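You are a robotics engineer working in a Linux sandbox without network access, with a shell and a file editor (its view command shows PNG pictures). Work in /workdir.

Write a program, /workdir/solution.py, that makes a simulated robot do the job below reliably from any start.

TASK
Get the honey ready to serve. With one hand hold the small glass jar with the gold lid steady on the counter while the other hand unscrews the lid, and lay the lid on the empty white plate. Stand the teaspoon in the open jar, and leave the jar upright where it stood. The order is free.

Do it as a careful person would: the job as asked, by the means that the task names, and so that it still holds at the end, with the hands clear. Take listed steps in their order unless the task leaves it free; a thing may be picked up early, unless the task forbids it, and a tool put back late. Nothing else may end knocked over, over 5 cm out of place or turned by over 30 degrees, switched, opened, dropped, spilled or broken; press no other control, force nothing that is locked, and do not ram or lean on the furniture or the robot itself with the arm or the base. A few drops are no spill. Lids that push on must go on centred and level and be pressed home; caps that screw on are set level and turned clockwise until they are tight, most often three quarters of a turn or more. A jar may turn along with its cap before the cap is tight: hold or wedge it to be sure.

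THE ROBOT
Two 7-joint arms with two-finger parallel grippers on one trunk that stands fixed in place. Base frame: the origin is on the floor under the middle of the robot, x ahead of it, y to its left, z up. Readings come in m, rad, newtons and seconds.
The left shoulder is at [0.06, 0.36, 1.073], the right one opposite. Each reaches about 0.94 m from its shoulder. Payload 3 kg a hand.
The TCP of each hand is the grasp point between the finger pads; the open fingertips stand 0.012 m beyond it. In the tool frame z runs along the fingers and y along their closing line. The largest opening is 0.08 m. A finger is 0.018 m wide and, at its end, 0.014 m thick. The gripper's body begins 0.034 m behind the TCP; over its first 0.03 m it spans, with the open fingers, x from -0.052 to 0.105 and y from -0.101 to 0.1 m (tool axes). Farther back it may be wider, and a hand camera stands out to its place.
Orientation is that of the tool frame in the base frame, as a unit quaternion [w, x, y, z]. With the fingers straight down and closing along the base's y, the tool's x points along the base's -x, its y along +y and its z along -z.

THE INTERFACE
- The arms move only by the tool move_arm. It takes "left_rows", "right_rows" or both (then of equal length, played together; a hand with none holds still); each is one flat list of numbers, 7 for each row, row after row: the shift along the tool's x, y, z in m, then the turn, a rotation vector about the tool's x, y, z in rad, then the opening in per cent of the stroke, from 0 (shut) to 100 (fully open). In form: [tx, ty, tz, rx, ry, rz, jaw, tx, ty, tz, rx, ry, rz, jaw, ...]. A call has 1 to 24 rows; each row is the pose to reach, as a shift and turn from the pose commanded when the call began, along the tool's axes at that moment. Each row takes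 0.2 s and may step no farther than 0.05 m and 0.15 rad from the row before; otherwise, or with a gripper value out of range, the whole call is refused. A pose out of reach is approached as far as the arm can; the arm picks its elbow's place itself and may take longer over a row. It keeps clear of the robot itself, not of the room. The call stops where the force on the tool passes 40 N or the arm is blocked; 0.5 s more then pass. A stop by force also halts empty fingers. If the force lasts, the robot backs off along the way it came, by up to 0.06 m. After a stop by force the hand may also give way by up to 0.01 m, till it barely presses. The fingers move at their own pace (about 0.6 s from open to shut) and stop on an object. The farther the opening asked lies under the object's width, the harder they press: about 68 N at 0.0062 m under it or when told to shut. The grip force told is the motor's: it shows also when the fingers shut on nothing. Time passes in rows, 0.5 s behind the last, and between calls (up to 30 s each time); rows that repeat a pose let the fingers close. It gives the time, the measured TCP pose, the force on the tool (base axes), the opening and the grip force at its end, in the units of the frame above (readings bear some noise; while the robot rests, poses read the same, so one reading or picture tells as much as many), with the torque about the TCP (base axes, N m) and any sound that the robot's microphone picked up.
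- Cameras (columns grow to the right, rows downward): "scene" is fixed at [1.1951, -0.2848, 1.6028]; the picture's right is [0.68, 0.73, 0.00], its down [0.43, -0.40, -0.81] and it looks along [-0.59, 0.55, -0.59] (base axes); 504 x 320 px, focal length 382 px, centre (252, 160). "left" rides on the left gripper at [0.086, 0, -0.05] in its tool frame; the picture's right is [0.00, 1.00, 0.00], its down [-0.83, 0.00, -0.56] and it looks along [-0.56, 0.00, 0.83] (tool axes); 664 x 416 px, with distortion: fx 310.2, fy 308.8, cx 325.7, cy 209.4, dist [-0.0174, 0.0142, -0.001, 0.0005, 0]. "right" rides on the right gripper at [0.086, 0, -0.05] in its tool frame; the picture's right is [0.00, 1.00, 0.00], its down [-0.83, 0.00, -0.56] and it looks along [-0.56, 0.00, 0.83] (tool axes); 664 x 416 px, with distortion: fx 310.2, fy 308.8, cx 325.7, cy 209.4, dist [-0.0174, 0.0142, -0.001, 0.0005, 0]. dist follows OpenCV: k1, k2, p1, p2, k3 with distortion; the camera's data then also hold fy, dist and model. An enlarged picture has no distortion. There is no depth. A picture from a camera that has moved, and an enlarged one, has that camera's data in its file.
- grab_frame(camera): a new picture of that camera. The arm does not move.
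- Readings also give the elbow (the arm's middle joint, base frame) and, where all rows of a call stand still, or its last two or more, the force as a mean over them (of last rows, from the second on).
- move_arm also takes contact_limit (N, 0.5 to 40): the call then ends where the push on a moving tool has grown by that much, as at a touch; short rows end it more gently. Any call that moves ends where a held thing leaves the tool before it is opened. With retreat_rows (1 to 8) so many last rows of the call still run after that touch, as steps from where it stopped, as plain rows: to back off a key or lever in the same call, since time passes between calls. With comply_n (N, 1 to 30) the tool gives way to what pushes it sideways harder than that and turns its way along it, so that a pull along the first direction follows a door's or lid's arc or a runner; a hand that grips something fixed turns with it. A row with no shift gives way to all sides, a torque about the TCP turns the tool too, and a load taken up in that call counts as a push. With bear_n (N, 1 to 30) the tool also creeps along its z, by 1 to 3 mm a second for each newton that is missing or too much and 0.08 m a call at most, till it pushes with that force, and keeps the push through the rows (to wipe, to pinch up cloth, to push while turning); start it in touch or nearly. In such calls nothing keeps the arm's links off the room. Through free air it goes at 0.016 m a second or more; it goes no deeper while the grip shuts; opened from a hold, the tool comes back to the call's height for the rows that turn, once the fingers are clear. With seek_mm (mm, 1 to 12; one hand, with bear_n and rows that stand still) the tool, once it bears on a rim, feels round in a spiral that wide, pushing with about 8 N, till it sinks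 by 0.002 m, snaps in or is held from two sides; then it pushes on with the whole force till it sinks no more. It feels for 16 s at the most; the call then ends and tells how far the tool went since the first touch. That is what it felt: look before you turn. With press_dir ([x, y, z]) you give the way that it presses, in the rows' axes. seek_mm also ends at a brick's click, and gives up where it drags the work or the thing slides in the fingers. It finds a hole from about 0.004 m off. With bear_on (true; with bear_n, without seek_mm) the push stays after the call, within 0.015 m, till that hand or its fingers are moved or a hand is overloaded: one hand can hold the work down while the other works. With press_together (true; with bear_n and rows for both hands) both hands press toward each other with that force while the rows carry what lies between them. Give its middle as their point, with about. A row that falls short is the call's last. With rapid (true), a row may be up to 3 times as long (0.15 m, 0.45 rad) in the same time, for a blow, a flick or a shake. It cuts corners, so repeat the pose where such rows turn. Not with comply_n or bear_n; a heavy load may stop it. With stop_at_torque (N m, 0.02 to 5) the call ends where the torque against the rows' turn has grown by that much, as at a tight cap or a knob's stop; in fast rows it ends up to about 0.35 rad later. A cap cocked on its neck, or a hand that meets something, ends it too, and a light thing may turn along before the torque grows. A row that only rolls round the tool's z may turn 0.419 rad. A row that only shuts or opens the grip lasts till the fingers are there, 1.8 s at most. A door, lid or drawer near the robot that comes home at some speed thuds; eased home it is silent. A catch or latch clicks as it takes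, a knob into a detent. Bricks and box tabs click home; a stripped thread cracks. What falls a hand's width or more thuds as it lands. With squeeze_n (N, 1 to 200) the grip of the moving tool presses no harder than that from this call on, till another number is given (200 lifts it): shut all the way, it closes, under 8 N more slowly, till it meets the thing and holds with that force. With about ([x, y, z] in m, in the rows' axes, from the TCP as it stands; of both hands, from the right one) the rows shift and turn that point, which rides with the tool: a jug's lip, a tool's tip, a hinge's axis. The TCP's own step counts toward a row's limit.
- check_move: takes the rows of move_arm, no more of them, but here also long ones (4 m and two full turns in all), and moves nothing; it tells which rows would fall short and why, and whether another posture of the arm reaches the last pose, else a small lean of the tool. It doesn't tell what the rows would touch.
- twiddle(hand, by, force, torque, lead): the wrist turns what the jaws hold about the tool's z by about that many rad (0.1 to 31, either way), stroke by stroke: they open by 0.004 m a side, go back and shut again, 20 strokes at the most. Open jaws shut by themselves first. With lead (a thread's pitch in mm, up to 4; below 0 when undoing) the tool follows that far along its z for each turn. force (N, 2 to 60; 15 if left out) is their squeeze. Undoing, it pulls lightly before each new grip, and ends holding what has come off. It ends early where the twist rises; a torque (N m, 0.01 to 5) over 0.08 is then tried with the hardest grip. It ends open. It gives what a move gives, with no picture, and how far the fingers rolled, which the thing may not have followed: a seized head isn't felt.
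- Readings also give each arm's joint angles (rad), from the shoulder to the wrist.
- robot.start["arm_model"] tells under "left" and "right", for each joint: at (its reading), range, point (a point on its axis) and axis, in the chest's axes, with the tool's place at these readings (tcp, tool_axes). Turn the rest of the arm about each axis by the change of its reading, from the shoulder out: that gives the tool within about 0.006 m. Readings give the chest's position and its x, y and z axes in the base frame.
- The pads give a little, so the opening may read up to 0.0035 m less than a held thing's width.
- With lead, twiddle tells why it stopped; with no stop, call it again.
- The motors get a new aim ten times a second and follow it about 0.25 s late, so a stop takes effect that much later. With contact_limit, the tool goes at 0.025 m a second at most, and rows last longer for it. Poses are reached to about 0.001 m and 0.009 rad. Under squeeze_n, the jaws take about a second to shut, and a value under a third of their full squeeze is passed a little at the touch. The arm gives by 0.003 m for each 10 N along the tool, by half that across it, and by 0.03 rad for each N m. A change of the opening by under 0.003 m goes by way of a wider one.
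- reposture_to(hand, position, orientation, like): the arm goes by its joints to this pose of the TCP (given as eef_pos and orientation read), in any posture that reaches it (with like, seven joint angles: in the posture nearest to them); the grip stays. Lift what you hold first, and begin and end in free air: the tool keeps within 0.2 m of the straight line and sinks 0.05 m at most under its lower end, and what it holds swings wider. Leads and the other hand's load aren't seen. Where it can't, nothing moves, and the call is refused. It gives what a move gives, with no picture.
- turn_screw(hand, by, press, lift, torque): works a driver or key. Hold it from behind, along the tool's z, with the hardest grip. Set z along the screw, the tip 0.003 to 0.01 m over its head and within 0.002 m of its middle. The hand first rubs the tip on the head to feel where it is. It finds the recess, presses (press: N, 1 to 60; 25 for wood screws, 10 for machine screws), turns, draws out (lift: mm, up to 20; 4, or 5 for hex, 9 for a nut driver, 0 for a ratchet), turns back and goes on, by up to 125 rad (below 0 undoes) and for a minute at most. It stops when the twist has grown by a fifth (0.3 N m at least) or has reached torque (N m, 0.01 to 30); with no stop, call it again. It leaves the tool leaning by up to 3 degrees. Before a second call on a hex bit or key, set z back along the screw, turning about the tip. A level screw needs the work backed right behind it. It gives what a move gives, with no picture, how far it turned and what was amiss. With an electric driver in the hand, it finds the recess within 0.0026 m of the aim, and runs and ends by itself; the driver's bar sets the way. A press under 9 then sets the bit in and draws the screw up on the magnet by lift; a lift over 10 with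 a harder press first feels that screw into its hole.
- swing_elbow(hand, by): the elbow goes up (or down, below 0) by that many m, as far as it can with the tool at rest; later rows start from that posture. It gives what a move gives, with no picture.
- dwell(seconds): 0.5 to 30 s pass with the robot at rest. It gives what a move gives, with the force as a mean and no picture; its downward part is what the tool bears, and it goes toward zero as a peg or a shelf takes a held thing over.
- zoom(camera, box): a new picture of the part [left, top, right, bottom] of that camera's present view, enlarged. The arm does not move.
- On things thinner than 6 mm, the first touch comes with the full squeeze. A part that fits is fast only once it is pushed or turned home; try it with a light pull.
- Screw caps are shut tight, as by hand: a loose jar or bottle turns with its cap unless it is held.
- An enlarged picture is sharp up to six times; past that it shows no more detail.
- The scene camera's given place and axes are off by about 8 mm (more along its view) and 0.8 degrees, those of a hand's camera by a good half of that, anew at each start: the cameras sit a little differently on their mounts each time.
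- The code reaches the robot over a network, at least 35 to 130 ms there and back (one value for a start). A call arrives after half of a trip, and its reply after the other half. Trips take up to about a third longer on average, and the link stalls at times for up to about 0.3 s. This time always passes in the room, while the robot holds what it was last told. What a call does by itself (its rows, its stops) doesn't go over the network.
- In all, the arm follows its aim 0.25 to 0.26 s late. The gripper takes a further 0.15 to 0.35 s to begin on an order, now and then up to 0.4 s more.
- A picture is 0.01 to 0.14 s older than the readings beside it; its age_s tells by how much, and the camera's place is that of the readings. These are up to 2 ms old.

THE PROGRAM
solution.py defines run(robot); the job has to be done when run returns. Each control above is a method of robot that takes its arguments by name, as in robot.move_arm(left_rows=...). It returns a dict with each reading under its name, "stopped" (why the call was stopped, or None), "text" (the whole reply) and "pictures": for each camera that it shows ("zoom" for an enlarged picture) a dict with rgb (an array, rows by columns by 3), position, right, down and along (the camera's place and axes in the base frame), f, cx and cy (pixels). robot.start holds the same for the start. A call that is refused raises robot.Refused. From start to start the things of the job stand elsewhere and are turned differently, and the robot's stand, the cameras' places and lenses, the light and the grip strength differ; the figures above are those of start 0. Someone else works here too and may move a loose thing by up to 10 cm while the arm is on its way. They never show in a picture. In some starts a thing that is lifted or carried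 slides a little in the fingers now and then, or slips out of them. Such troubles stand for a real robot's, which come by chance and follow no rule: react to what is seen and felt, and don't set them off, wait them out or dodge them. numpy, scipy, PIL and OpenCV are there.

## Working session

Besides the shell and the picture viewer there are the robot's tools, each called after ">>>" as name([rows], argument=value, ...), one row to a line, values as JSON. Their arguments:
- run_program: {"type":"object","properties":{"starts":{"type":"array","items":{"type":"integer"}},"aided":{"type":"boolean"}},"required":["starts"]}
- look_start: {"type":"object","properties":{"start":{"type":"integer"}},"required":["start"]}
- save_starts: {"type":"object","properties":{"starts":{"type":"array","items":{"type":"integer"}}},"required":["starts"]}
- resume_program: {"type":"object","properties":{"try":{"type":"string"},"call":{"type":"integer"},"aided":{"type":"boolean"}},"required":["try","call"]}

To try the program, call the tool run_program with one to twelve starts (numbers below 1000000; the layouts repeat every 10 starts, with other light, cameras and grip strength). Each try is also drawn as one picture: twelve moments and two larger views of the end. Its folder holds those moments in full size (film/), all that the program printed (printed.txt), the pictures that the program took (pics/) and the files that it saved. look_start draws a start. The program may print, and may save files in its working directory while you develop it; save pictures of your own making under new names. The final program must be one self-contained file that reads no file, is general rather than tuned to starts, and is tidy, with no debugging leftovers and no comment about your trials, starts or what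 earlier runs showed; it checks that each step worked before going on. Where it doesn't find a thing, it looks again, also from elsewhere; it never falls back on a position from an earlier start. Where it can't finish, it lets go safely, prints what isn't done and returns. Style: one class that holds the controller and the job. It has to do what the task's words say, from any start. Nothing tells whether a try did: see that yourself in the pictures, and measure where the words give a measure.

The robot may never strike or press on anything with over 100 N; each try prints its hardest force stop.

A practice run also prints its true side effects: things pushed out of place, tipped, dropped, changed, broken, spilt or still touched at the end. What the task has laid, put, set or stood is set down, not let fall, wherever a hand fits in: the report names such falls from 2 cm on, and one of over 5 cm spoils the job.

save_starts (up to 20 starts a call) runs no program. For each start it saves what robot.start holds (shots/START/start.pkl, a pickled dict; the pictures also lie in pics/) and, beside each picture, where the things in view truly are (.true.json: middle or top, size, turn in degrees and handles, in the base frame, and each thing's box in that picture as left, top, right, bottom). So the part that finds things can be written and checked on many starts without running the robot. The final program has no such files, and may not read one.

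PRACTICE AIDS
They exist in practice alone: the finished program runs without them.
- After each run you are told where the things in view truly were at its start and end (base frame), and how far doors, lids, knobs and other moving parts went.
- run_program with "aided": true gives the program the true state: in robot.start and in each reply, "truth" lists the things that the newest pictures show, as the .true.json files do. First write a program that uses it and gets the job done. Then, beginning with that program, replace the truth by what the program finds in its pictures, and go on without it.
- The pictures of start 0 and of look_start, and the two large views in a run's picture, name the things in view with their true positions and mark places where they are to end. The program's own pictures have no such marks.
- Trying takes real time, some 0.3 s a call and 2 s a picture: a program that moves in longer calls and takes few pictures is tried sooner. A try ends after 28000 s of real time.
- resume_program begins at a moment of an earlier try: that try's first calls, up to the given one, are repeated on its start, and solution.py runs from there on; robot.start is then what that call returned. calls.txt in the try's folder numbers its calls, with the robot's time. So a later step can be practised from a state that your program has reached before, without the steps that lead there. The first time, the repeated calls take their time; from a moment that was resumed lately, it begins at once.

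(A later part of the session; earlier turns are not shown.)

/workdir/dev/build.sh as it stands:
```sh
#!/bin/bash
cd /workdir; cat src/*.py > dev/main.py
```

```bash
cd /workdir; ls; cat solution.py | head -5; wc -l src/*.py; grep -n "def carry_jar" -A70 src/*.py | head -130
```

```text
dev
old
pics
runs
shots
solution.py
src
start0
import sys; sys.path.insert(0,'/workdir/dev')
from harness import run
   88 src/00_head.py
  172 src/10_kin.py
  132 src/20_motion.py
  146 src/30_camera.py
  257 src/35_find.py
  147 src/40_track.py
  102 src/50_handle.py
  208 src/60_jar.py
  216 src/70_spoon.py
  109 src/80_plate.py
   87 src/90_job.py
 1664 total
src/60_jar.py:42:    def carry_jar(self, plan):
src/60_jar.py-43-        if plan is None:
src/60_jar.py-44-            raise Setback("there is no way to carry the jar where it is wanted")
src/60_jar.py-45-        hand, azimuth, posture, line = plan
src/60_jar.py-46-        self.park(OTHER[hand])
src/60_jar.py-47-        self.take_jar(hand, azimuth, posture)
src/60_jar.py-48-        self.homes.setdefault("jar", self.at["jar"])
src/60_jar.py-49-        self.free_move(hand, self.pose(hand)[0] + CARRY_LIFT * UP, step=0.006)
src/60_jar.py-50-        if self.width(hand) < self.grip_width[hand] - 0.004:
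src/60_jar.py-51-            raise Setback("the jar has slid down in the fingers")
src/60_jar.py-52-        corners = [self.pose(hand)] + [self.hold_pose(place, azimuth, CARRY_LIFT) for place in line[1:]]
src/60_jar.py-53-        poses = self.along(corners, 0.015)
src/60_jar.py-54-        self.check_free(hand, self.play(hand, poses + poses[-1:], contact_limit=4))
src/60_jar.py-55-        if not self.touch_down(hand, CARRY_LIFT + 0.008):
src/60_jar.py-56-            raise Setback("the jar has found no footing")
src/60_jar.py-57-        self.let_go(hand)
src/60_jar.py-58-
src/60_jar.py-59-    def plan_making_room(self, suits):
src/60_jar.py-60-        """A plan to carry the jar to a free spot near the work spot for which suits() holds, or None."""
src/60_jar.py-61-        stood = self.at["jar"]
src/60_jar.py-62-        off_plates_way = (0, -0.2 * SIDE[self.plate_hand()] * (self.plate_is_next() or self.astray("plate")))
src/60_jar.py-63-        spots = self.free_spots("jar", 0.75 * WORK_SPOT + 0.25 * stood + off_plates_way, 0.15)
src/60_jar.py-64-        for spot in spots[:4] + spots[4:40:6]:
src/60_jar.py-65-            self.note("jar", spot)
src/60_jar.py-66-            self.things["jar"].append((*spot, JAR_RADIUS + 0.02, self.counter + JAR_HEIGHT))
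src/60_jar.py-67-            suitable = suits()
src/60_jar.py-68-            self.note("jar", stood)
src/60_jar.py-69-            plan = suitable and self.plan_carrying(spot)
src/60_jar.py-70-            if plan:
src/60_jar.py-71-                return plan
src/60_jar.py-72-        return None
src/60_jar.py-73-
src/60_jar.py-74-    def return_jar(self):
src/60_jar.py-75-        self.carry_jar(self.plan_carrying(self.homes["jar"]))
src/60_jar.py-76-
src/60_jar.py-77-    def plate_hand(self):
src/60_jar.py-78-        return "left" if self.at["plate"][1] > 0 else "right"
src/60_jar.py-79-
src/60_jar.py-80-    def bearing(self, hand, place):
src/60_jar.py-81-        """The azimuth from that hand's shoulder to a place."""
src/60_jar.py-82-        x, y = place[:2] - self.chains[hand]["points"][1, :2]
src/60_jar.py-83-        return np.degrees(np.arctan2(y, x))
src/60_jar.py-84-
src/60_jar.py-85-    def plate_nearer(self, by):
src/60_jar.py-86-        return self.at["plate"] - by * self.heading(self.bearing(self.plate_hand(), self.at["plate"]))[:2]
src/60_jar.py-87-
src/60_jar.py-88-    def lid_pose(self, azimuth, lift=0.0):
src/60_jar.py-89-        return self.spot(self.at["jar"], LID_TOP + lift), self.aim(azimuth, LID_PITCH)
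src/60_jar.py-90-
src/60_jar.py-91-    def plan_strokes(self, hold_azimuth, hold_posture):
src/60_jar.py-92-        """First and last azimuth of the widest strokes that clear the holding hand, and a posture; or None."""
src/60_jar.py-93-        swings = [hold_azimuth + 180 + np.array([first, first + sweep]) for sweep in (2 * WIDEST_SWING, 50, 35)
src/60_jar.py-94-                  for first in np.unique(np.linspace(-WIDEST_SWING, WIDEST_SWING - sweep, 3))]
src/60_jar.py-95-        paths = [self.way_in(*self.lid_pose((first + last) / 2))
src/60_jar.py-96-                 + [self.lid_pose(first + part * (last - first)) for part in (0.25, 0, 0.25, 0.5, 0.75, 1)]
src/60_jar.py-97-                 for first, last in swings]
src/60_jar.py-98-        choice = self.choose(self.plate_hand(), paths, merit=np.ptp(swings, axis=1) / 40,
src/60_jar.py-99-                             touching=("jar", "hand"), other=hold_posture)
src/60_jar.py-100-        return choice and (*swings[choice[0]], choice[1][0])
src/60_jar.py-101-
src/60_jar.py-102-    def plan_holding(self):
src/60_jar.py-103-        """Azimuth and first posture of a hold on the jar that lets the hand on the plate's side work, or None."""
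src/60_jar.py-104-        holder = OTHER[self.plate_hand()]
src/60_jar.py-105-        azimuths = -SIDE[holder] * np.arange(40, 131, 10)
src/60_jar.py-106-        paths = [self.way_in(*self.hold_pose(self.at["jar"], azimuth)) for azimuth in azimuths]
src/60_jar.py-107-        scores, postures = self.rate(holder, paths, touching=("jar",), other=False)
src/60_jar.py-108-        plans = []
src/60_jar.py-109-        for n in np.flatnonzero(scores > 0):
src/60_jar.py-110-            strokes = self.plan_strokes(azimuths[n], postures[n, -1])
src/60_jar.py-111-            if strokes:
src/60_jar.py-112-                plans.append((scores[n] + (strokes[1] - strokes[0]) / 40, azimuths[n], postures[n, 0]))
```

```bash
cd /workdir; sh dev/build.sh; cat src/00_head.py src/20_motion.py src/50_handle.py src/60_jar.py
```

```text
"""Open the honey jar, lay its lid on the plate and stand the teaspoon in the jar."""
import functools
import itertools
from types import SimpleNamespace

import cv2
import numpy as np
from scipy.optimize import least_squares
from scipy.spatial.transform import Rotation

HANDS = ("left", "right")
CAMERAS = HANDS + ("scene",)
SIDE = {"left": 1, "right": -1}
OTHER = {"left": "right", "right": "left"}
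UP = np.array([0.0, 0.0, 1.0])

# The part of the room that is mapped (least x and y, size in x and y) and a first guess of its height.
AREA_CORNER, AREA_SIZE = np.array([0.25, -0.75]), np.array([1.1, 1.6])
AREA_MIDDLE = AREA_CORNER + AREA_SIZE / 2
USUAL_COUNTER, FARTHEST = 0.9, 1.1
MAP_CELL, CLUTTER_HEIGHT = 0.01, 0.12

# Sizes of the things, in m.
JAR_RADIUS, JAR_HEIGHT, JAR_FLOOR = 0.035, 0.096, 0.004
LID_RADIUS, LID_HEIGHT, LID_TOP, THREAD_PITCH = 0.030, 0.014, 0.099, 0.004
PLATE_RADIUS, PLATE_HEIGHT, PLATE_WELL, PLATE_FOOT = 0.099, 0.020, 0.006, 0.047
SPOON_LENGTH, SPOON_HEIGHT, BOWL_LENGTH, BOWL_WIDTH = 0.140, 0.014, 0.043, 0.029
BULK = {"jar": (JAR_RADIUS, LID_TOP), "plate": (PLATE_RADIUS, PLATE_HEIGHT), "lid": (LID_RADIUS, PLATE_HEIGHT),
        "spoon": (0.015, SPOON_HEIGHT)}
# The rings that the jar's glass shows: height, radius and how much each counts.
JAR_RINGS = ((0.095, 0.025, 0.4), (0.077, 0.024, 0.2), (0.065, 0.033, 0.2), (0.001, 0.032, 0.2))

# The gripper as balls in the tool frame: x, y, z, radius.
HAND_BALLS = np.array(
    [(0, y, z, 0.025) for y in (-0.078, -0.04, 0, 0.04, 0.078) for z in (-0.06, -0.085)]
    + [(-0.034, 0, -0.055, 0.019), (0.093, 0, -0.067, 0.021), (0.05, 0, -0.09, 0.02),
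       (0, -0.058, -0.122, 0.032), (0, 0.09, -0.1, 0.015)])
OPENING = 0.08
FINGER_TIP, FINGER_HALF_WIDTH, FINGER_THICKNESS = 0.012, 0.009, 0.014
CAMERA_AT, CAMERA_DIP = np.array([0.086, 0.0, -0.05]), 34.0

# Poses of the left hand that show the counter, mirrored for the right: x, y, azimuth, pitch, camera up.
TOUR = ((0.62, 0.36, -70, 90, False), (0.55, 0.27, 80, 56, True), (0.78, 0.14, 10, 56, True),
        (0.52, 0.07, 10, 56, True))
# The jar is held from the side, under its shoulder; the lid slantwise, so that the hands clear each other.
HOLD_PITCH, HOLD_HEIGHT, LID_PITCH, WIDEST_SWING = 8, 0.06, 55, 35
# Where both hands can work best; how far from a shoulder and from the counter's edge a thing may safely fall.
WORK_SPOT, EASY_REACH, EDGE_GAP = np.array([0.58, 0.0]), 0.76, 0.16
# Ways to take the spoon's handle: the hand's lean from upright, whether its camera is over the bowl, and how far
# behind the spoon's middle. To bear a load, the handle is taken well short of its rounded end.
SPOON_GRIPS = ((25, True, 0.0475), (40, True, 0.043), (10, True, 0.052), (25, False, 0.0475), (10, False, 0.052))
LEVER_GRIP, WIDEST_SWEEP, SPOON_PIVOT = (44, True, 0.036), 60, np.array([0.0, 0.0, 0.006])
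# The fingers come along the handle if they can, else askew, and at last from the bowl's side.
SKEWS = ((0,), (30, -30), (55, -55), (180,), (150, -150, 125, -125))
GRIP_WIDTHS = {"jar": (0.064, 0.073), "lid": (0.054, 0.063), "spoon": (0.003, 0.012)}
SQUEEZE, BACK_OFF, HOVER, CARRY_LIFT = 60, 0.075, 0.16, 0.02
HOME_SLACK = {"jar": 0.015, "plate": 0.042}
MOST_STEPS, MOST_FAILURES_IN_A_ROW, MOST_FETCHES = 200, 4, 25

# Raised by a step that did not work out; it may be tried again after a new look.
Setback = RuntimeError


class HoneyJob:
    """Controller, perception and job of the two-armed robot."""

    def __init__(self, robot):
        self.robot = robot
        self.state = dict(robot.start)
        self.rng = np.random.default_rng(0)
        self.chains = {hand: self.read_chain(hand) for hand in HANDS}
        self.jaw = {hand: OPENING for hand in HANDS}
        self.load = {hand: np.zeros((0, 4)) for hand in HANDS}
        self.mounts = {camera: np.zeros(6) for camera in CAMERAS}
        self.counter = USUAL_COUNTER
        self.bare = np.zeros(self.window(None, 0, MAP_CELL).shape[:2], bool)
        self.room = np.zeros(self.bare.shape)
        self.front = AREA_CORNER[0]
        # Where each thing is (the spoon with its azimuth), its bulk, and which things want a new look near where.
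        self.at, self.things, self.unsure = {}, {}, {}
        self.false_spoons = []
        self.held, self.grip_width = dict.fromkeys(HANDS), dict.fromkeys(HANDS)
        self.spoon_in_hand, self.tries_with_spoon, self.fetches = None, 0, 0
        self.homes = {}
        # Grows with each look that misses, so that the next try is made from another side.
        self.variety = 0.0
        self.lid_turned = self.plate_turned = 0
        self.surveyed = self.jar_open = self.lid_set_down = self.spoon_stands = self.inspected = False

    # -------------------------------------------------------------- motion

    def call(self, control, **arguments):
        reply = getattr(self.robot, control)(**arguments)
        self.state.update(reply)
        return reply

    def joints(self, hand):
        return np.array(self.state[hand + "_joint angles"])

    def pose(self, hand):
        w, x, y, z = self.state[hand + "_orientation"]
        return np.array(self.state[hand + "_eef_pos"]), Rotation.from_quat([x, y, z, w]).as_matrix()

    def width(self, hand):
        return self.state[hand + "_gripper_width"]

    @staticmethod
    def between(first, last, step=0.04, turn=0.12):
        """Evenly spaced poses after the first up to the last."""
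        twist = Rotation.from_matrix(first[1].T @ last[1]).as_rotvec()
        count = int(max(1, np.ceil(np.linalg.norm(last[0] - first[0]) / step), np.ceil(np.linalg.norm(twist) / turn)))
        return [(first[0] + part * (last[0] - first[0]), first[1] @ Rotation.from_rotvec(part * twist).as_matrix())
                for part in np.arange(1, count + 1) / count]

    def along(self, corners, step):
        """Closely spaced poses through several corners, after the first."""
        return [pose for first, last in zip(corners, corners[1:]) for pose in self.between(first, last, step)]

    def play(self, hand, poses, **options):
        """Run through closely spaced poses; gives why the robot stopped early, or None."""
        place, tool = self.pose(hand)
        for first in range(0, len(poses), 24):
            batch = poses[first:first + 24]
            rows = [float(value) for to, axes in batch
                    for value in (*(tool.T @ (to - place)), *Rotation.from_matrix(tool.T @ axes).as_rotvec(),
                                  100 * self.jaw[hand] / OPENING)]
            stopped = self.call("move_arm", **{hand + "_rows": rows}, **options)["stopped"]
            if stopped:
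                return stopped
            place, tool = batch[-1]
        return None

    def move(self, hand, place, tool=None, step=0.03, turn=0.12, **options):
        """Straight line to a pose; gives why the robot stopped early, or None."""
        now = self.pose(hand)
        poses = self.between(now, (place, now[1] if tool is None else tool), step, turn)
        return self.play(hand, poses + poses[-1:], **options)

    def shift(self, hand, by, **options):
        return self.move(hand, self.pose(hand)[0] + by, **options)

    def set_jaw(self, hand, opening, squeeze=200):
        """Open or shut the fingers in place; gives the width they end at."""
        self.jaw[hand] = opening
        self.play(hand, [self.pose(hand)] * 4, squeeze_n=squeeze)
        return self.width(hand)

    def edge_risk(self, points):
        """0 where a thing that falls stays on the counter, rising to 1 over the counter's edge."""
        return np.maximum(1 - (points[..., 0] - self.front) / (0.06 + 0.8 * (points[..., 2] - self.counter)), 0)

    def inward(self, point):
        """The shift that takes a point well away from the counter's edge."""
        return max(self.front + EDGE_GAP - point[0], 0) * self.heading(0)

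    def route(self, hand, goal, boldness):
        """Postures that lead to the goal with room to spare, a load low, near and over the counter; or None."""
        chain, start = self.chains[hand], self.joints(hand)
        vias = start + self.rng.uniform(0.1, 0.9, (160, 2, 1)).cumsum(axis=1) / 1.5 * (goal - start)
        vias += self.rng.normal(0, boldness, (160, 1, 7)) * self.rng.uniform(0.2, 1, (160, 1, 1))
        vias[:, :, 1] -= self.rng.uniform(0, 0.6, (160, 1))
        vias[0] = [start + (goal - start) / 3, goal - (goal - start) / 3]
        vias = np.clip(vias, chain["low"] + 0.06, chain["high"] - 0.06)
        corners = np.concatenate([np.tile(start, (160, 1, 1)), vias, np.tile(goal, (160, 1, 1))], axis=1)
        legs = np.diff(corners, axis=1)
        samples = corners[:, :-1, None] + np.linspace(0.1, 1, 10)[:, None] * legs[:, :, None]
        from_ends = [np.abs(samples - end).max(axis=3).reshape(160, -1) for end in (start, goal)]
        at_ends = np.minimum(*self.clearance(hand, np.array([start, goal])))
        wanted = np.minimum.reduce([gap - 0.004 + 0.04 * far for gap, far in zip(at_ends, from_ends)]).clip(None, 0.05)
        lengths = np.linalg.norm(legs * [1.5, 1.5, 1.2, 1.2, 0.8, 0.8, 0.4], axis=2).sum(axis=1)
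        if self.held[hand]:
            places, tools, _, _ = self.forward(hand, samples.reshape(-1, 7))
            loads = (places + tools @ self.load[hand][-1, :3]).reshape(160, -1, 3)
            too_far = np.maximum(np.linalg.norm(loads - chain["points"][1], axis=2) - EASY_REACH, 0)
            lengths += (20 * (loads[..., 2] + too_far) + 15 * self.edge_risk(loads)).mean(axis=1)
        for group in np.split(np.argsort(lengths), [1, 20, 60]):
            gaps = np.minimum(*self.clearance(hand, samples[group].reshape(-1, 7))).reshape(len(group), -1)
            for n in group[(gaps >= wanted[group]).all(axis=1)]:
                return corners[n, [0, 3]] if n == 0 else corners[n]
        return None

    def travel(self, hand, goal):
        """Go through free air to a posture, by the joints."""
        stride = 0.7
        for boldness in (0.2, 0.4, 0.4, 0.7, 0.7, 1.0):
            corners = self.route(hand, goal, boldness)
            if corners is None:
                continue
            try:
                for first, last in zip(corners, corners[1:]):
                    count = int(np.ceil(np.abs((last - first) * [1, 1, 1, 1, 0.7, 0.7, 0.4]).max() / stride + 1e-6))
                    for joints in np.linspace(first, last, count + 1)[1:]:
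                        self.reposture(hand, joints)
                return
            except self.robot.Refused:
                stride *= 0.6
        raise Setback(f"no free way for the {hand} arm")

    def reposture(self, hand, joints):
        place, tool, _, _ = self.forward(hand, joints)
        x, y, z, w = Rotation.from_matrix(tool[0]).as_quat().tolist()
        reply = self.call("reposture_to", hand=hand, position=place[0].tolist(), orientation=[w, x, y, z],
                          like=joints.tolist())
        self.check_free(hand, reply["stopped"])

    def go_to_best(self, hand, poses, merit=0.0):
        """Travel to the best of several poses in free air; gives its index."""
        choice = self.choose(hand, [[pose] for pose in poses], merit)
        if choice is None:
            raise Setback(f"the {hand} arm reaches none of the wanted poses")
        self.travel(hand, choice[1][0])
        return choice[0]

    def park(self, hand):
        """Take an arm up and out of the other's way."""
        if self.held[hand] == "jar":
            self.let_go(hand)
        place = self.spot((0.42, 0.42 * SIDE[hand]), 0.34)
        if np.linalg.norm(self.pose(hand)[0] - place) > 0.02:
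            self.go_to_best(hand, [(place, self.aim(0, 90, camera_up=False))])

    # ------------------------------------------------------------ handling

    def way_in(self, place, tool):
        """Three poses that lead to a grasp: down from a safe height, then along the fingers."""
        short = place - BACK_OFF * tool[:, 2]
        return [(np.append(short[:2], max(short[2] + 0.02, self.counter + HOVER)), tool), (short, tool), (place, tool)]

    def has_lost(self, hand):
        return bool(self.held[hand]) and self.width(hand) < max(0.002, self.grip_width[hand] - 0.025)

    def check_hold(self, hand):
        if self.has_lost(hand):
            raise Setback(f"the {self.held[hand]} has slipped out of the {hand} hand")

    def check_free(self, hand, stopped):
        """Check a move on which nothing should be met or lost; after a touch, the larger things want a new look."""
        self.check_hold(hand)
        if stopped:
            self.unsure.update({name: self.at[name] for name in ("jar", "plate") if name in self.at})
            raise Setback(f"the {hand} hand has met something: {stopped}")

    def free_move(self, hand, place, tool=None, **options):
        self.check_free(hand, self.move(hand, place, tool, **options))

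    def touch_down(self, hand, depth, step=0.0015):
        """Lower the hand gently by up to that depth; tells whether it met something."""
        stopped = self.shift(hand, -depth * UP, step=step, contact_limit=2.5)
        self.check_hold(hand)
        return bool(stopped)

    def grasp(self, hand, name):
        """Shut the fingers and check by their width that they have the thing."""
        least, most = GRIP_WIDTHS[name]
        if not least < self.set_jaw(hand, 0, SQUEEZE) < most:
            if name != "lid" or self.jar_open:
                self.unsure[name] = self.at[name][:2]
            raise Setback(f"the {hand} hand has not got the {name}")
        self.held[hand] = name
        self.grip_width[hand] = self.width(hand)

    def carry_lid(self, hand):
        place, tool = self.pose(hand)
        self.load[hand] = np.array([(*(tool.T @ (-LID_HEIGHT / 2 * UP)), LID_RADIUS)])
        self.things.pop("lid", None)
        self.lid_set_down = False

    def carry_spoon(self, hand, tip):
        """Remember that the hand has the spoon, with the tip at that place in the tool frame."""
        self.spoon_in_hand = tip
        self.load[hand] = np.array([(*(part * tip), 0.016) for part in (0.88, 0.65, 0.4)])
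        self.things.pop("spoon", None)

    def let_go(self, hand):
        """Open the fingers and leave by the way in; what they held wants a new look."""
        place, tool = self.pose(hand)
        name, load = self.held[hand], self.load[hand]
        if name and (name != "lid" or self.jar_open):
            self.unsure[name] = (place + tool @ load[-1, :3] if len(load) else place)[:2]
        self.held[hand], self.load[hand] = None, np.zeros((0, 4))
        if self.jaw[hand] < 0.01:
            self.set_jaw(hand, min(self.width(hand) + 0.018, OPENING))
        if place[2] < self.counter + HOVER - 0.01:
            for place, _ in self.way_in(place, tool)[1::-1]:
                self.move(hand, place, step=0.015)
        if self.jaw[hand] < OPENING:
            self.set_jaw(hand, OPENING)

    def put_away(self):
        """Lay the spoon or the lid on a free spot of the counter."""
        hand = self.holder_of("spoon") or self.holder_of("lid")
        name, pitch, camera_up, reach = self.held[hand], LID_PITCH, True, 0.0
        if name == "spoon":
            angle = np.degrees(np.arctan2(*self.spoon_in_hand[::2]))
            pitch, camera_up, reach = np.clip(abs(angle) + 8, 50, 130), angle > 0, 0.045
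        self.park(OTHER[hand])
        azimuths = np.arange(-150, 181, 30)
        for spot in self.free_spots(name, (self.pose(hand)[0][:2] + WORK_SPOT) / 2, 0.2)[:30]:
            paths = [[(self.spot(spot, height) - reach * self.heading(azimuth), self.aim(azimuth, pitch, camera_up))
                      for height in (HOVER, 0.08, 0.018)] for azimuth in azimuths]
            choice = self.choose(hand, paths, merit=np.cos(np.radians(azimuths + 20 * SIDE[hand])), seeds=6,
                                 touching=("counter",))
            if choice is not None:
                self.travel(hand, choice[1][0])
                self.touch_down(hand, HOVER - 0.06, step=0.005) or self.touch_down(hand, 0.06)
                return self.let_go(hand)
        raise Setback(f"there is no free spot for the {name}")

    def recover(self):
        """Get the hands clear after a setback; a lid or spoon that is still well held is kept."""
        for hand in sorted(HANDS, key=lambda hand: self.held[hand] == "jar"):
            name = self.held[hand]
            if (name == "spoon" or name == "lid" and self.jar_open) and not self.has_lost(hand):
                place = self.pose(hand)[0]
                over_jar = self.apart("jar", place) < 0.07
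                rise = self.counter + (JAR_HEIGHT + SPOON_LENGTH if over_jar and name == "spoon" else HOVER) - place[2]
                self.shift(hand, max(rise, 0) * UP, step=0.01)
                if not self.has_lost(hand):
                    continue
            elif name == "jar":
                self.shift(hand, -(CARRY_LIFT + 0.01) * UP, step=0.0015, contact_limit=2.5)
            self.let_go(hand)

    # ------------------------------------------------------------- the jar

    def hold_pose(self, jar, azimuth, lift=0.0):
        return self.spot(jar, HOLD_HEIGHT + lift) - 0.004 * self.heading(azimuth), self.aim(azimuth, HOLD_PITCH)

    def take_jar(self, hand, azimuth, posture):
        self.travel(hand, posture)
        self.sight("jar", self.look(hand))
        self.free_move(hand, *self.way_in(*self.hold_pose(self.at["jar"], azimuth))[1], step=0.02)
        self.sight("jar", self.look(hand))
        self.unsure["jar"] = self.at["jar"]
        self.free_move(hand, *self.hold_pose(self.at["jar"], azimuth), step=0.005, contact_limit=5)
        self.grasp(hand, "jar")
        del self.unsure["jar"]

    def press_jar_down(self, hand):
        place, tool = self.pose(hand)
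        self.play(hand, [(place, tool)] * 5, bear_n=10, press_dir=(-tool.T @ UP).tolist(), bear_on=True)

    def plan_carrying(self, goal):
        """Hand, azimuth, first posture and line to carry the jar unturned round other things to the goal, or None."""
        way = goal - self.at["jar"]
        aside = np.array([-way[1], way[0]]) / (np.linalg.norm(way) + 1e-6)
        parts = np.linspace(0, 1, 13)[:, None]
        bows = (0, 0.03, -0.03, 0.06, -0.06, 0.1, -0.1)
        lines = [self.at["jar"] + parts * way + bow * np.sin(np.pi * parts) * aside for bow in bows]
        for line in sorted(lines, key=lambda line: -np.minimum(self.room_for("jar", line), JAR_RADIUS + 0.02).sum()):
            plans = []
            for hand in HANDS if line[:, 0].min() > min(self.front + 0.05, *line[[0, -1], 0]) - 0.001 else ():
                azimuths = -SIDE[hand] * np.arange(-30, 136, 15)
                paths = [self.way_in(*self.hold_pose(line[0], azimuth))
                         + [self.hold_pose(place, azimuth, CARRY_LIFT) for place in line[::2]]
                         + self.way_in(*self.hold_pose(goal, azimuth))[::-1] for azimuth in azimuths]
                scores, postures = self.rate(hand, paths, touching=("jar",), other=False)
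                if scores.max() > 0:
                    plans.append((scores.max(), hand, azimuths[scores.argmax()], postures[scores.argmax(), 0], line))
            if plans:
                return max(plans, key=lambda plan: plan[0])[1:]
        return None

    def carry_jar(self, plan):
        if plan is None:
            raise Setback("there is no way to carry the jar where it is wanted")
        hand, azimuth, posture, line = plan
        self.park(OTHER[hand])
        self.take_jar(hand, azimuth, posture)
        self.homes.setdefault("jar", self.at["jar"])
        self.free_move(hand, self.pose(hand)[0] + CARRY_LIFT * UP, step=0.006)
        if self.width(hand) < self.grip_width[hand] - 0.004:
            raise Setback("the jar has slid down in the fingers")
        corners = [self.pose(hand)] + [self.hold_pose(place, azimuth, CARRY_LIFT) for place in line[1:]]
        poses = self.along(corners, 0.015)
        self.check_free(hand, self.play(hand, poses + poses[-1:], contact_limit=4))
        if not self.touch_down(hand, CARRY_LIFT + 0.008):
            raise Setback("the jar has found no footing")
        self.let_go(hand)

    def plan_making_room(self, suits):
        """A plan to carry the jar to a free spot near the work spot for which suits() holds, or None."""
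        stood = self.at["jar"]
        off_plates_way = (0, -0.2 * SIDE[self.plate_hand()] * (self.plate_is_next() or self.astray("plate")))
        spots = self.free_spots("jar", 0.75 * WORK_SPOT + 0.25 * stood + off_plates_way, 0.15)
        for spot in spots[:4] + spots[4:40:6]:
            self.note("jar", spot)
            self.things["jar"].append((*spot, JAR_RADIUS + 0.02, self.counter + JAR_HEIGHT))
            suitable = suits()
            self.note("jar", stood)
            plan = suitable and self.plan_carrying(spot)
            if plan:
                return plan
        return None

    def return_jar(self):
        self.carry_jar(self.plan_carrying(self.homes["jar"]))

    def plate_hand(self):
        return "left" if self.at["plate"][1] > 0 else "right"

    def bearing(self, hand, place):
        """The azimuth from that hand's shoulder to a place."""
        x, y = place[:2] - self.chains[hand]["points"][1, :2]
        return np.degrees(np.arctan2(y, x))

    def plate_nearer(self, by):
        return self.at["plate"] - by * self.heading(self.bearing(self.plate_hand(), self.at["plate"]))[:2]

    def lid_pose(self, azimuth, lift=0.0):
        return self.spot(self.at["jar"], LID_TOP + lift), self.aim(azimuth, LID_PITCH)

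    def plan_strokes(self, hold_azimuth, hold_posture):
        """First and last azimuth of the widest strokes that clear the holding hand, and a posture; or None."""
        swings = [hold_azimuth + 180 + np.array([first, first + sweep]) for sweep in (2 * WIDEST_SWING, 50, 35)
                  for first in np.unique(np.linspace(-WIDEST_SWING, WIDEST_SWING - sweep, 3))]
        paths = [self.way_in(*self.lid_pose((first + last) / 2))
                 + [self.lid_pose(first + part * (last - first)) for part in (0.25, 0, 0.25, 0.5, 0.75, 1)]
                 for first, last in swings]
        choice = self.choose(self.plate_hand(), paths, merit=np.ptp(swings, axis=1) / 40,
                             touching=("jar", "hand"), other=hold_posture)
        return choice and (*swings[choice[0]], choice[1][0])

    def plan_holding(self):
        """Azimuth and first posture of a hold on the jar that lets the hand on the plate's side work, or None."""
        holder = OTHER[self.plate_hand()]
        azimuths = -SIDE[holder] * np.arange(40, 131, 10)
        paths = [self.way_in(*self.hold_pose(self.at["jar"], azimuth)) for azimuth in azimuths]
        scores, postures = self.rate(holder, paths, touching=("jar",), other=False)
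        plans = []
        for n in np.flatnonzero(scores > 0):
            strokes = self.plan_strokes(azimuths[n], postures[n, -1])
            if strokes:
                plans.append((scores[n] + (strokes[1] - strokes[0]) / 40, azimuths[n], postures[n, 0]))
        return max(plans, key=lambda plan: plan[0])[1:] if plans else None

    def open_jar(self):
        """Hold the jar down with one hand and unscrew the lid with the hand on the plate's side."""
        opener = self.plate_hand()
        plan = self.plan_holding()
        if plan is None:
            return self.carry_jar(self.plan_making_room(self.plan_holding))
        self.park(opener)
        self.take_jar(OTHER[opener], *plan)
        self.press_jar_down(OTHER[opener])
        strokes = self.plan_strokes(plan[0], self.joints(OTHER[opener]))
        if strokes is None:
            raise Setback("the lid is out of reach")
        first, last, posture = strokes
        self.travel(opener, posture)
        self.sight("jar", self.look(opener))
        self.free_move(opener, *self.lid_pose((first + last) / 2, 0.02), step=0.015)
        self.free_move(opener, *self.lid_pose((first + last) / 2), step=0.004, contact_limit=4)
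        self.unscrew(opener, first, last)
        self.jar_open = True
        self.carry_lid(opener)
        self.free_move(opener, *self.lid_pose((first + last) / 2, 0.025), turn=0.08)
        self.free_move(opener, self.pose(opener)[0] - 0.05 * self.pose(opener)[1][:, 2], step=0.015)

    def unscrew(self, hand, first, last):
        """Turn the lid anticlockwise, stroke by stroke, till a light pull lifts it off."""
        for _ in range(int(720 / (last - first))):
            rise, next_rise = np.minimum(THREAD_PITCH / 360 * (self.lid_turned + np.array([0, last - first])), 0.003)
            self.free_move(hand, *self.lid_pose(first, rise))
            self.grasp(hand, "lid")
            self.free_move(hand, *self.lid_pose(last, next_rise), turn=0.09 if self.lid_turned else 0.055)
            self.lid_turned += last - first
            if self.lid_turned >= 270:
                if not self.shift(hand, 0.015 * UP, step=0.001, contact_limit=4):
                    return
                self.free_move(hand, *self.lid_pose(last, next_rise))
                self.press_jar_down(OTHER[hand])
            self.held[hand] = None
            self.set_jaw(hand, OPENING)
        raise Setback("the lid does not come off")

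    # ------------------------------------------------------------- the lid

    def lid_paths(self, place):
        """Ways to come down on a place with the lid, or on the lid, from all sides."""
        return [[(self.spot(place, height), self.aim(azimuth, LID_PITCH))
                 for height in (HOVER, 0.08, PLATE_WELL + LID_HEIGHT)] for azimuth in range(-150, 181, 15)]

    def plan_laying(self, hand, offs=(0, 0.02, 0.03, 0.04), **setting):
        """The pose that lays the lid on the plate, as near its middle as may be, and the first posture; or None."""
        for off in offs:
            paths = self.lid_paths(self.plate_nearer(off))
            choice = self.choose(hand, paths, seeds=6, touching=("plate", "counter", "lid"), **setting)
            if choice is not None:
                return paths[choice[0]][-1], choice[1][0]
        return None

    def lay_lid(self):
        hand = self.holder_of("lid")
        plan = self.plan_laying(hand)
        if plan is None:
            self.park(OTHER[hand])
            plan = self.plan_laying(hand)
        if plan is None:
            return self.put_away()
        (place, tool), posture = plan
        self.travel(hand, posture)
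        self.sight("plate", self.look(hand))
        self.free_move(hand, place + 0.025 * UP, tool, step=0.02)
        if not self.touch_down(hand, 0.035):
            raise Setback("the lid has not met the plate")
        self.let_go(hand)
        self.lid_set_down = True

    def pick_lid(self):
        hand = self.plate_hand()
        self.park(OTHER[hand])
        paths = self.lid_paths(self.at["lid"])
        choice = (self.choose(hand, paths, seeds=6, touching=("counter", "lid"))
                  or self.choose(hand, paths, seeds=6, touching=("plate", "counter", "lid")))
        if choice is None:
            return self.clear_jar_from("lid")
        self.travel(hand, choice[1][0])
        self.sight("lid", self.look(hand))
        self.free_move(hand, self.spot(self.at["lid"], 0.045), paths[choice[0]][-1][1], step=0.02)
        self.touch_down(hand, 0.035)
        self.grasp(hand, "lid")
        self.carry_lid(hand)
        self.free_move(hand, self.pose(hand)[0] + 0.06 * UP, step=0.012)

    def clear_jar_from(self, name):
        """Make room for the hand by a thing that can't be picked up."""
        if self.apart("jar", self.at[name]) > 0.2:
            raise Setback(f"the {name} is out of reach")
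        self.carry_jar(self.plan_making_room(lambda: self.apart("jar", self.at[name]) > 0.2))
```

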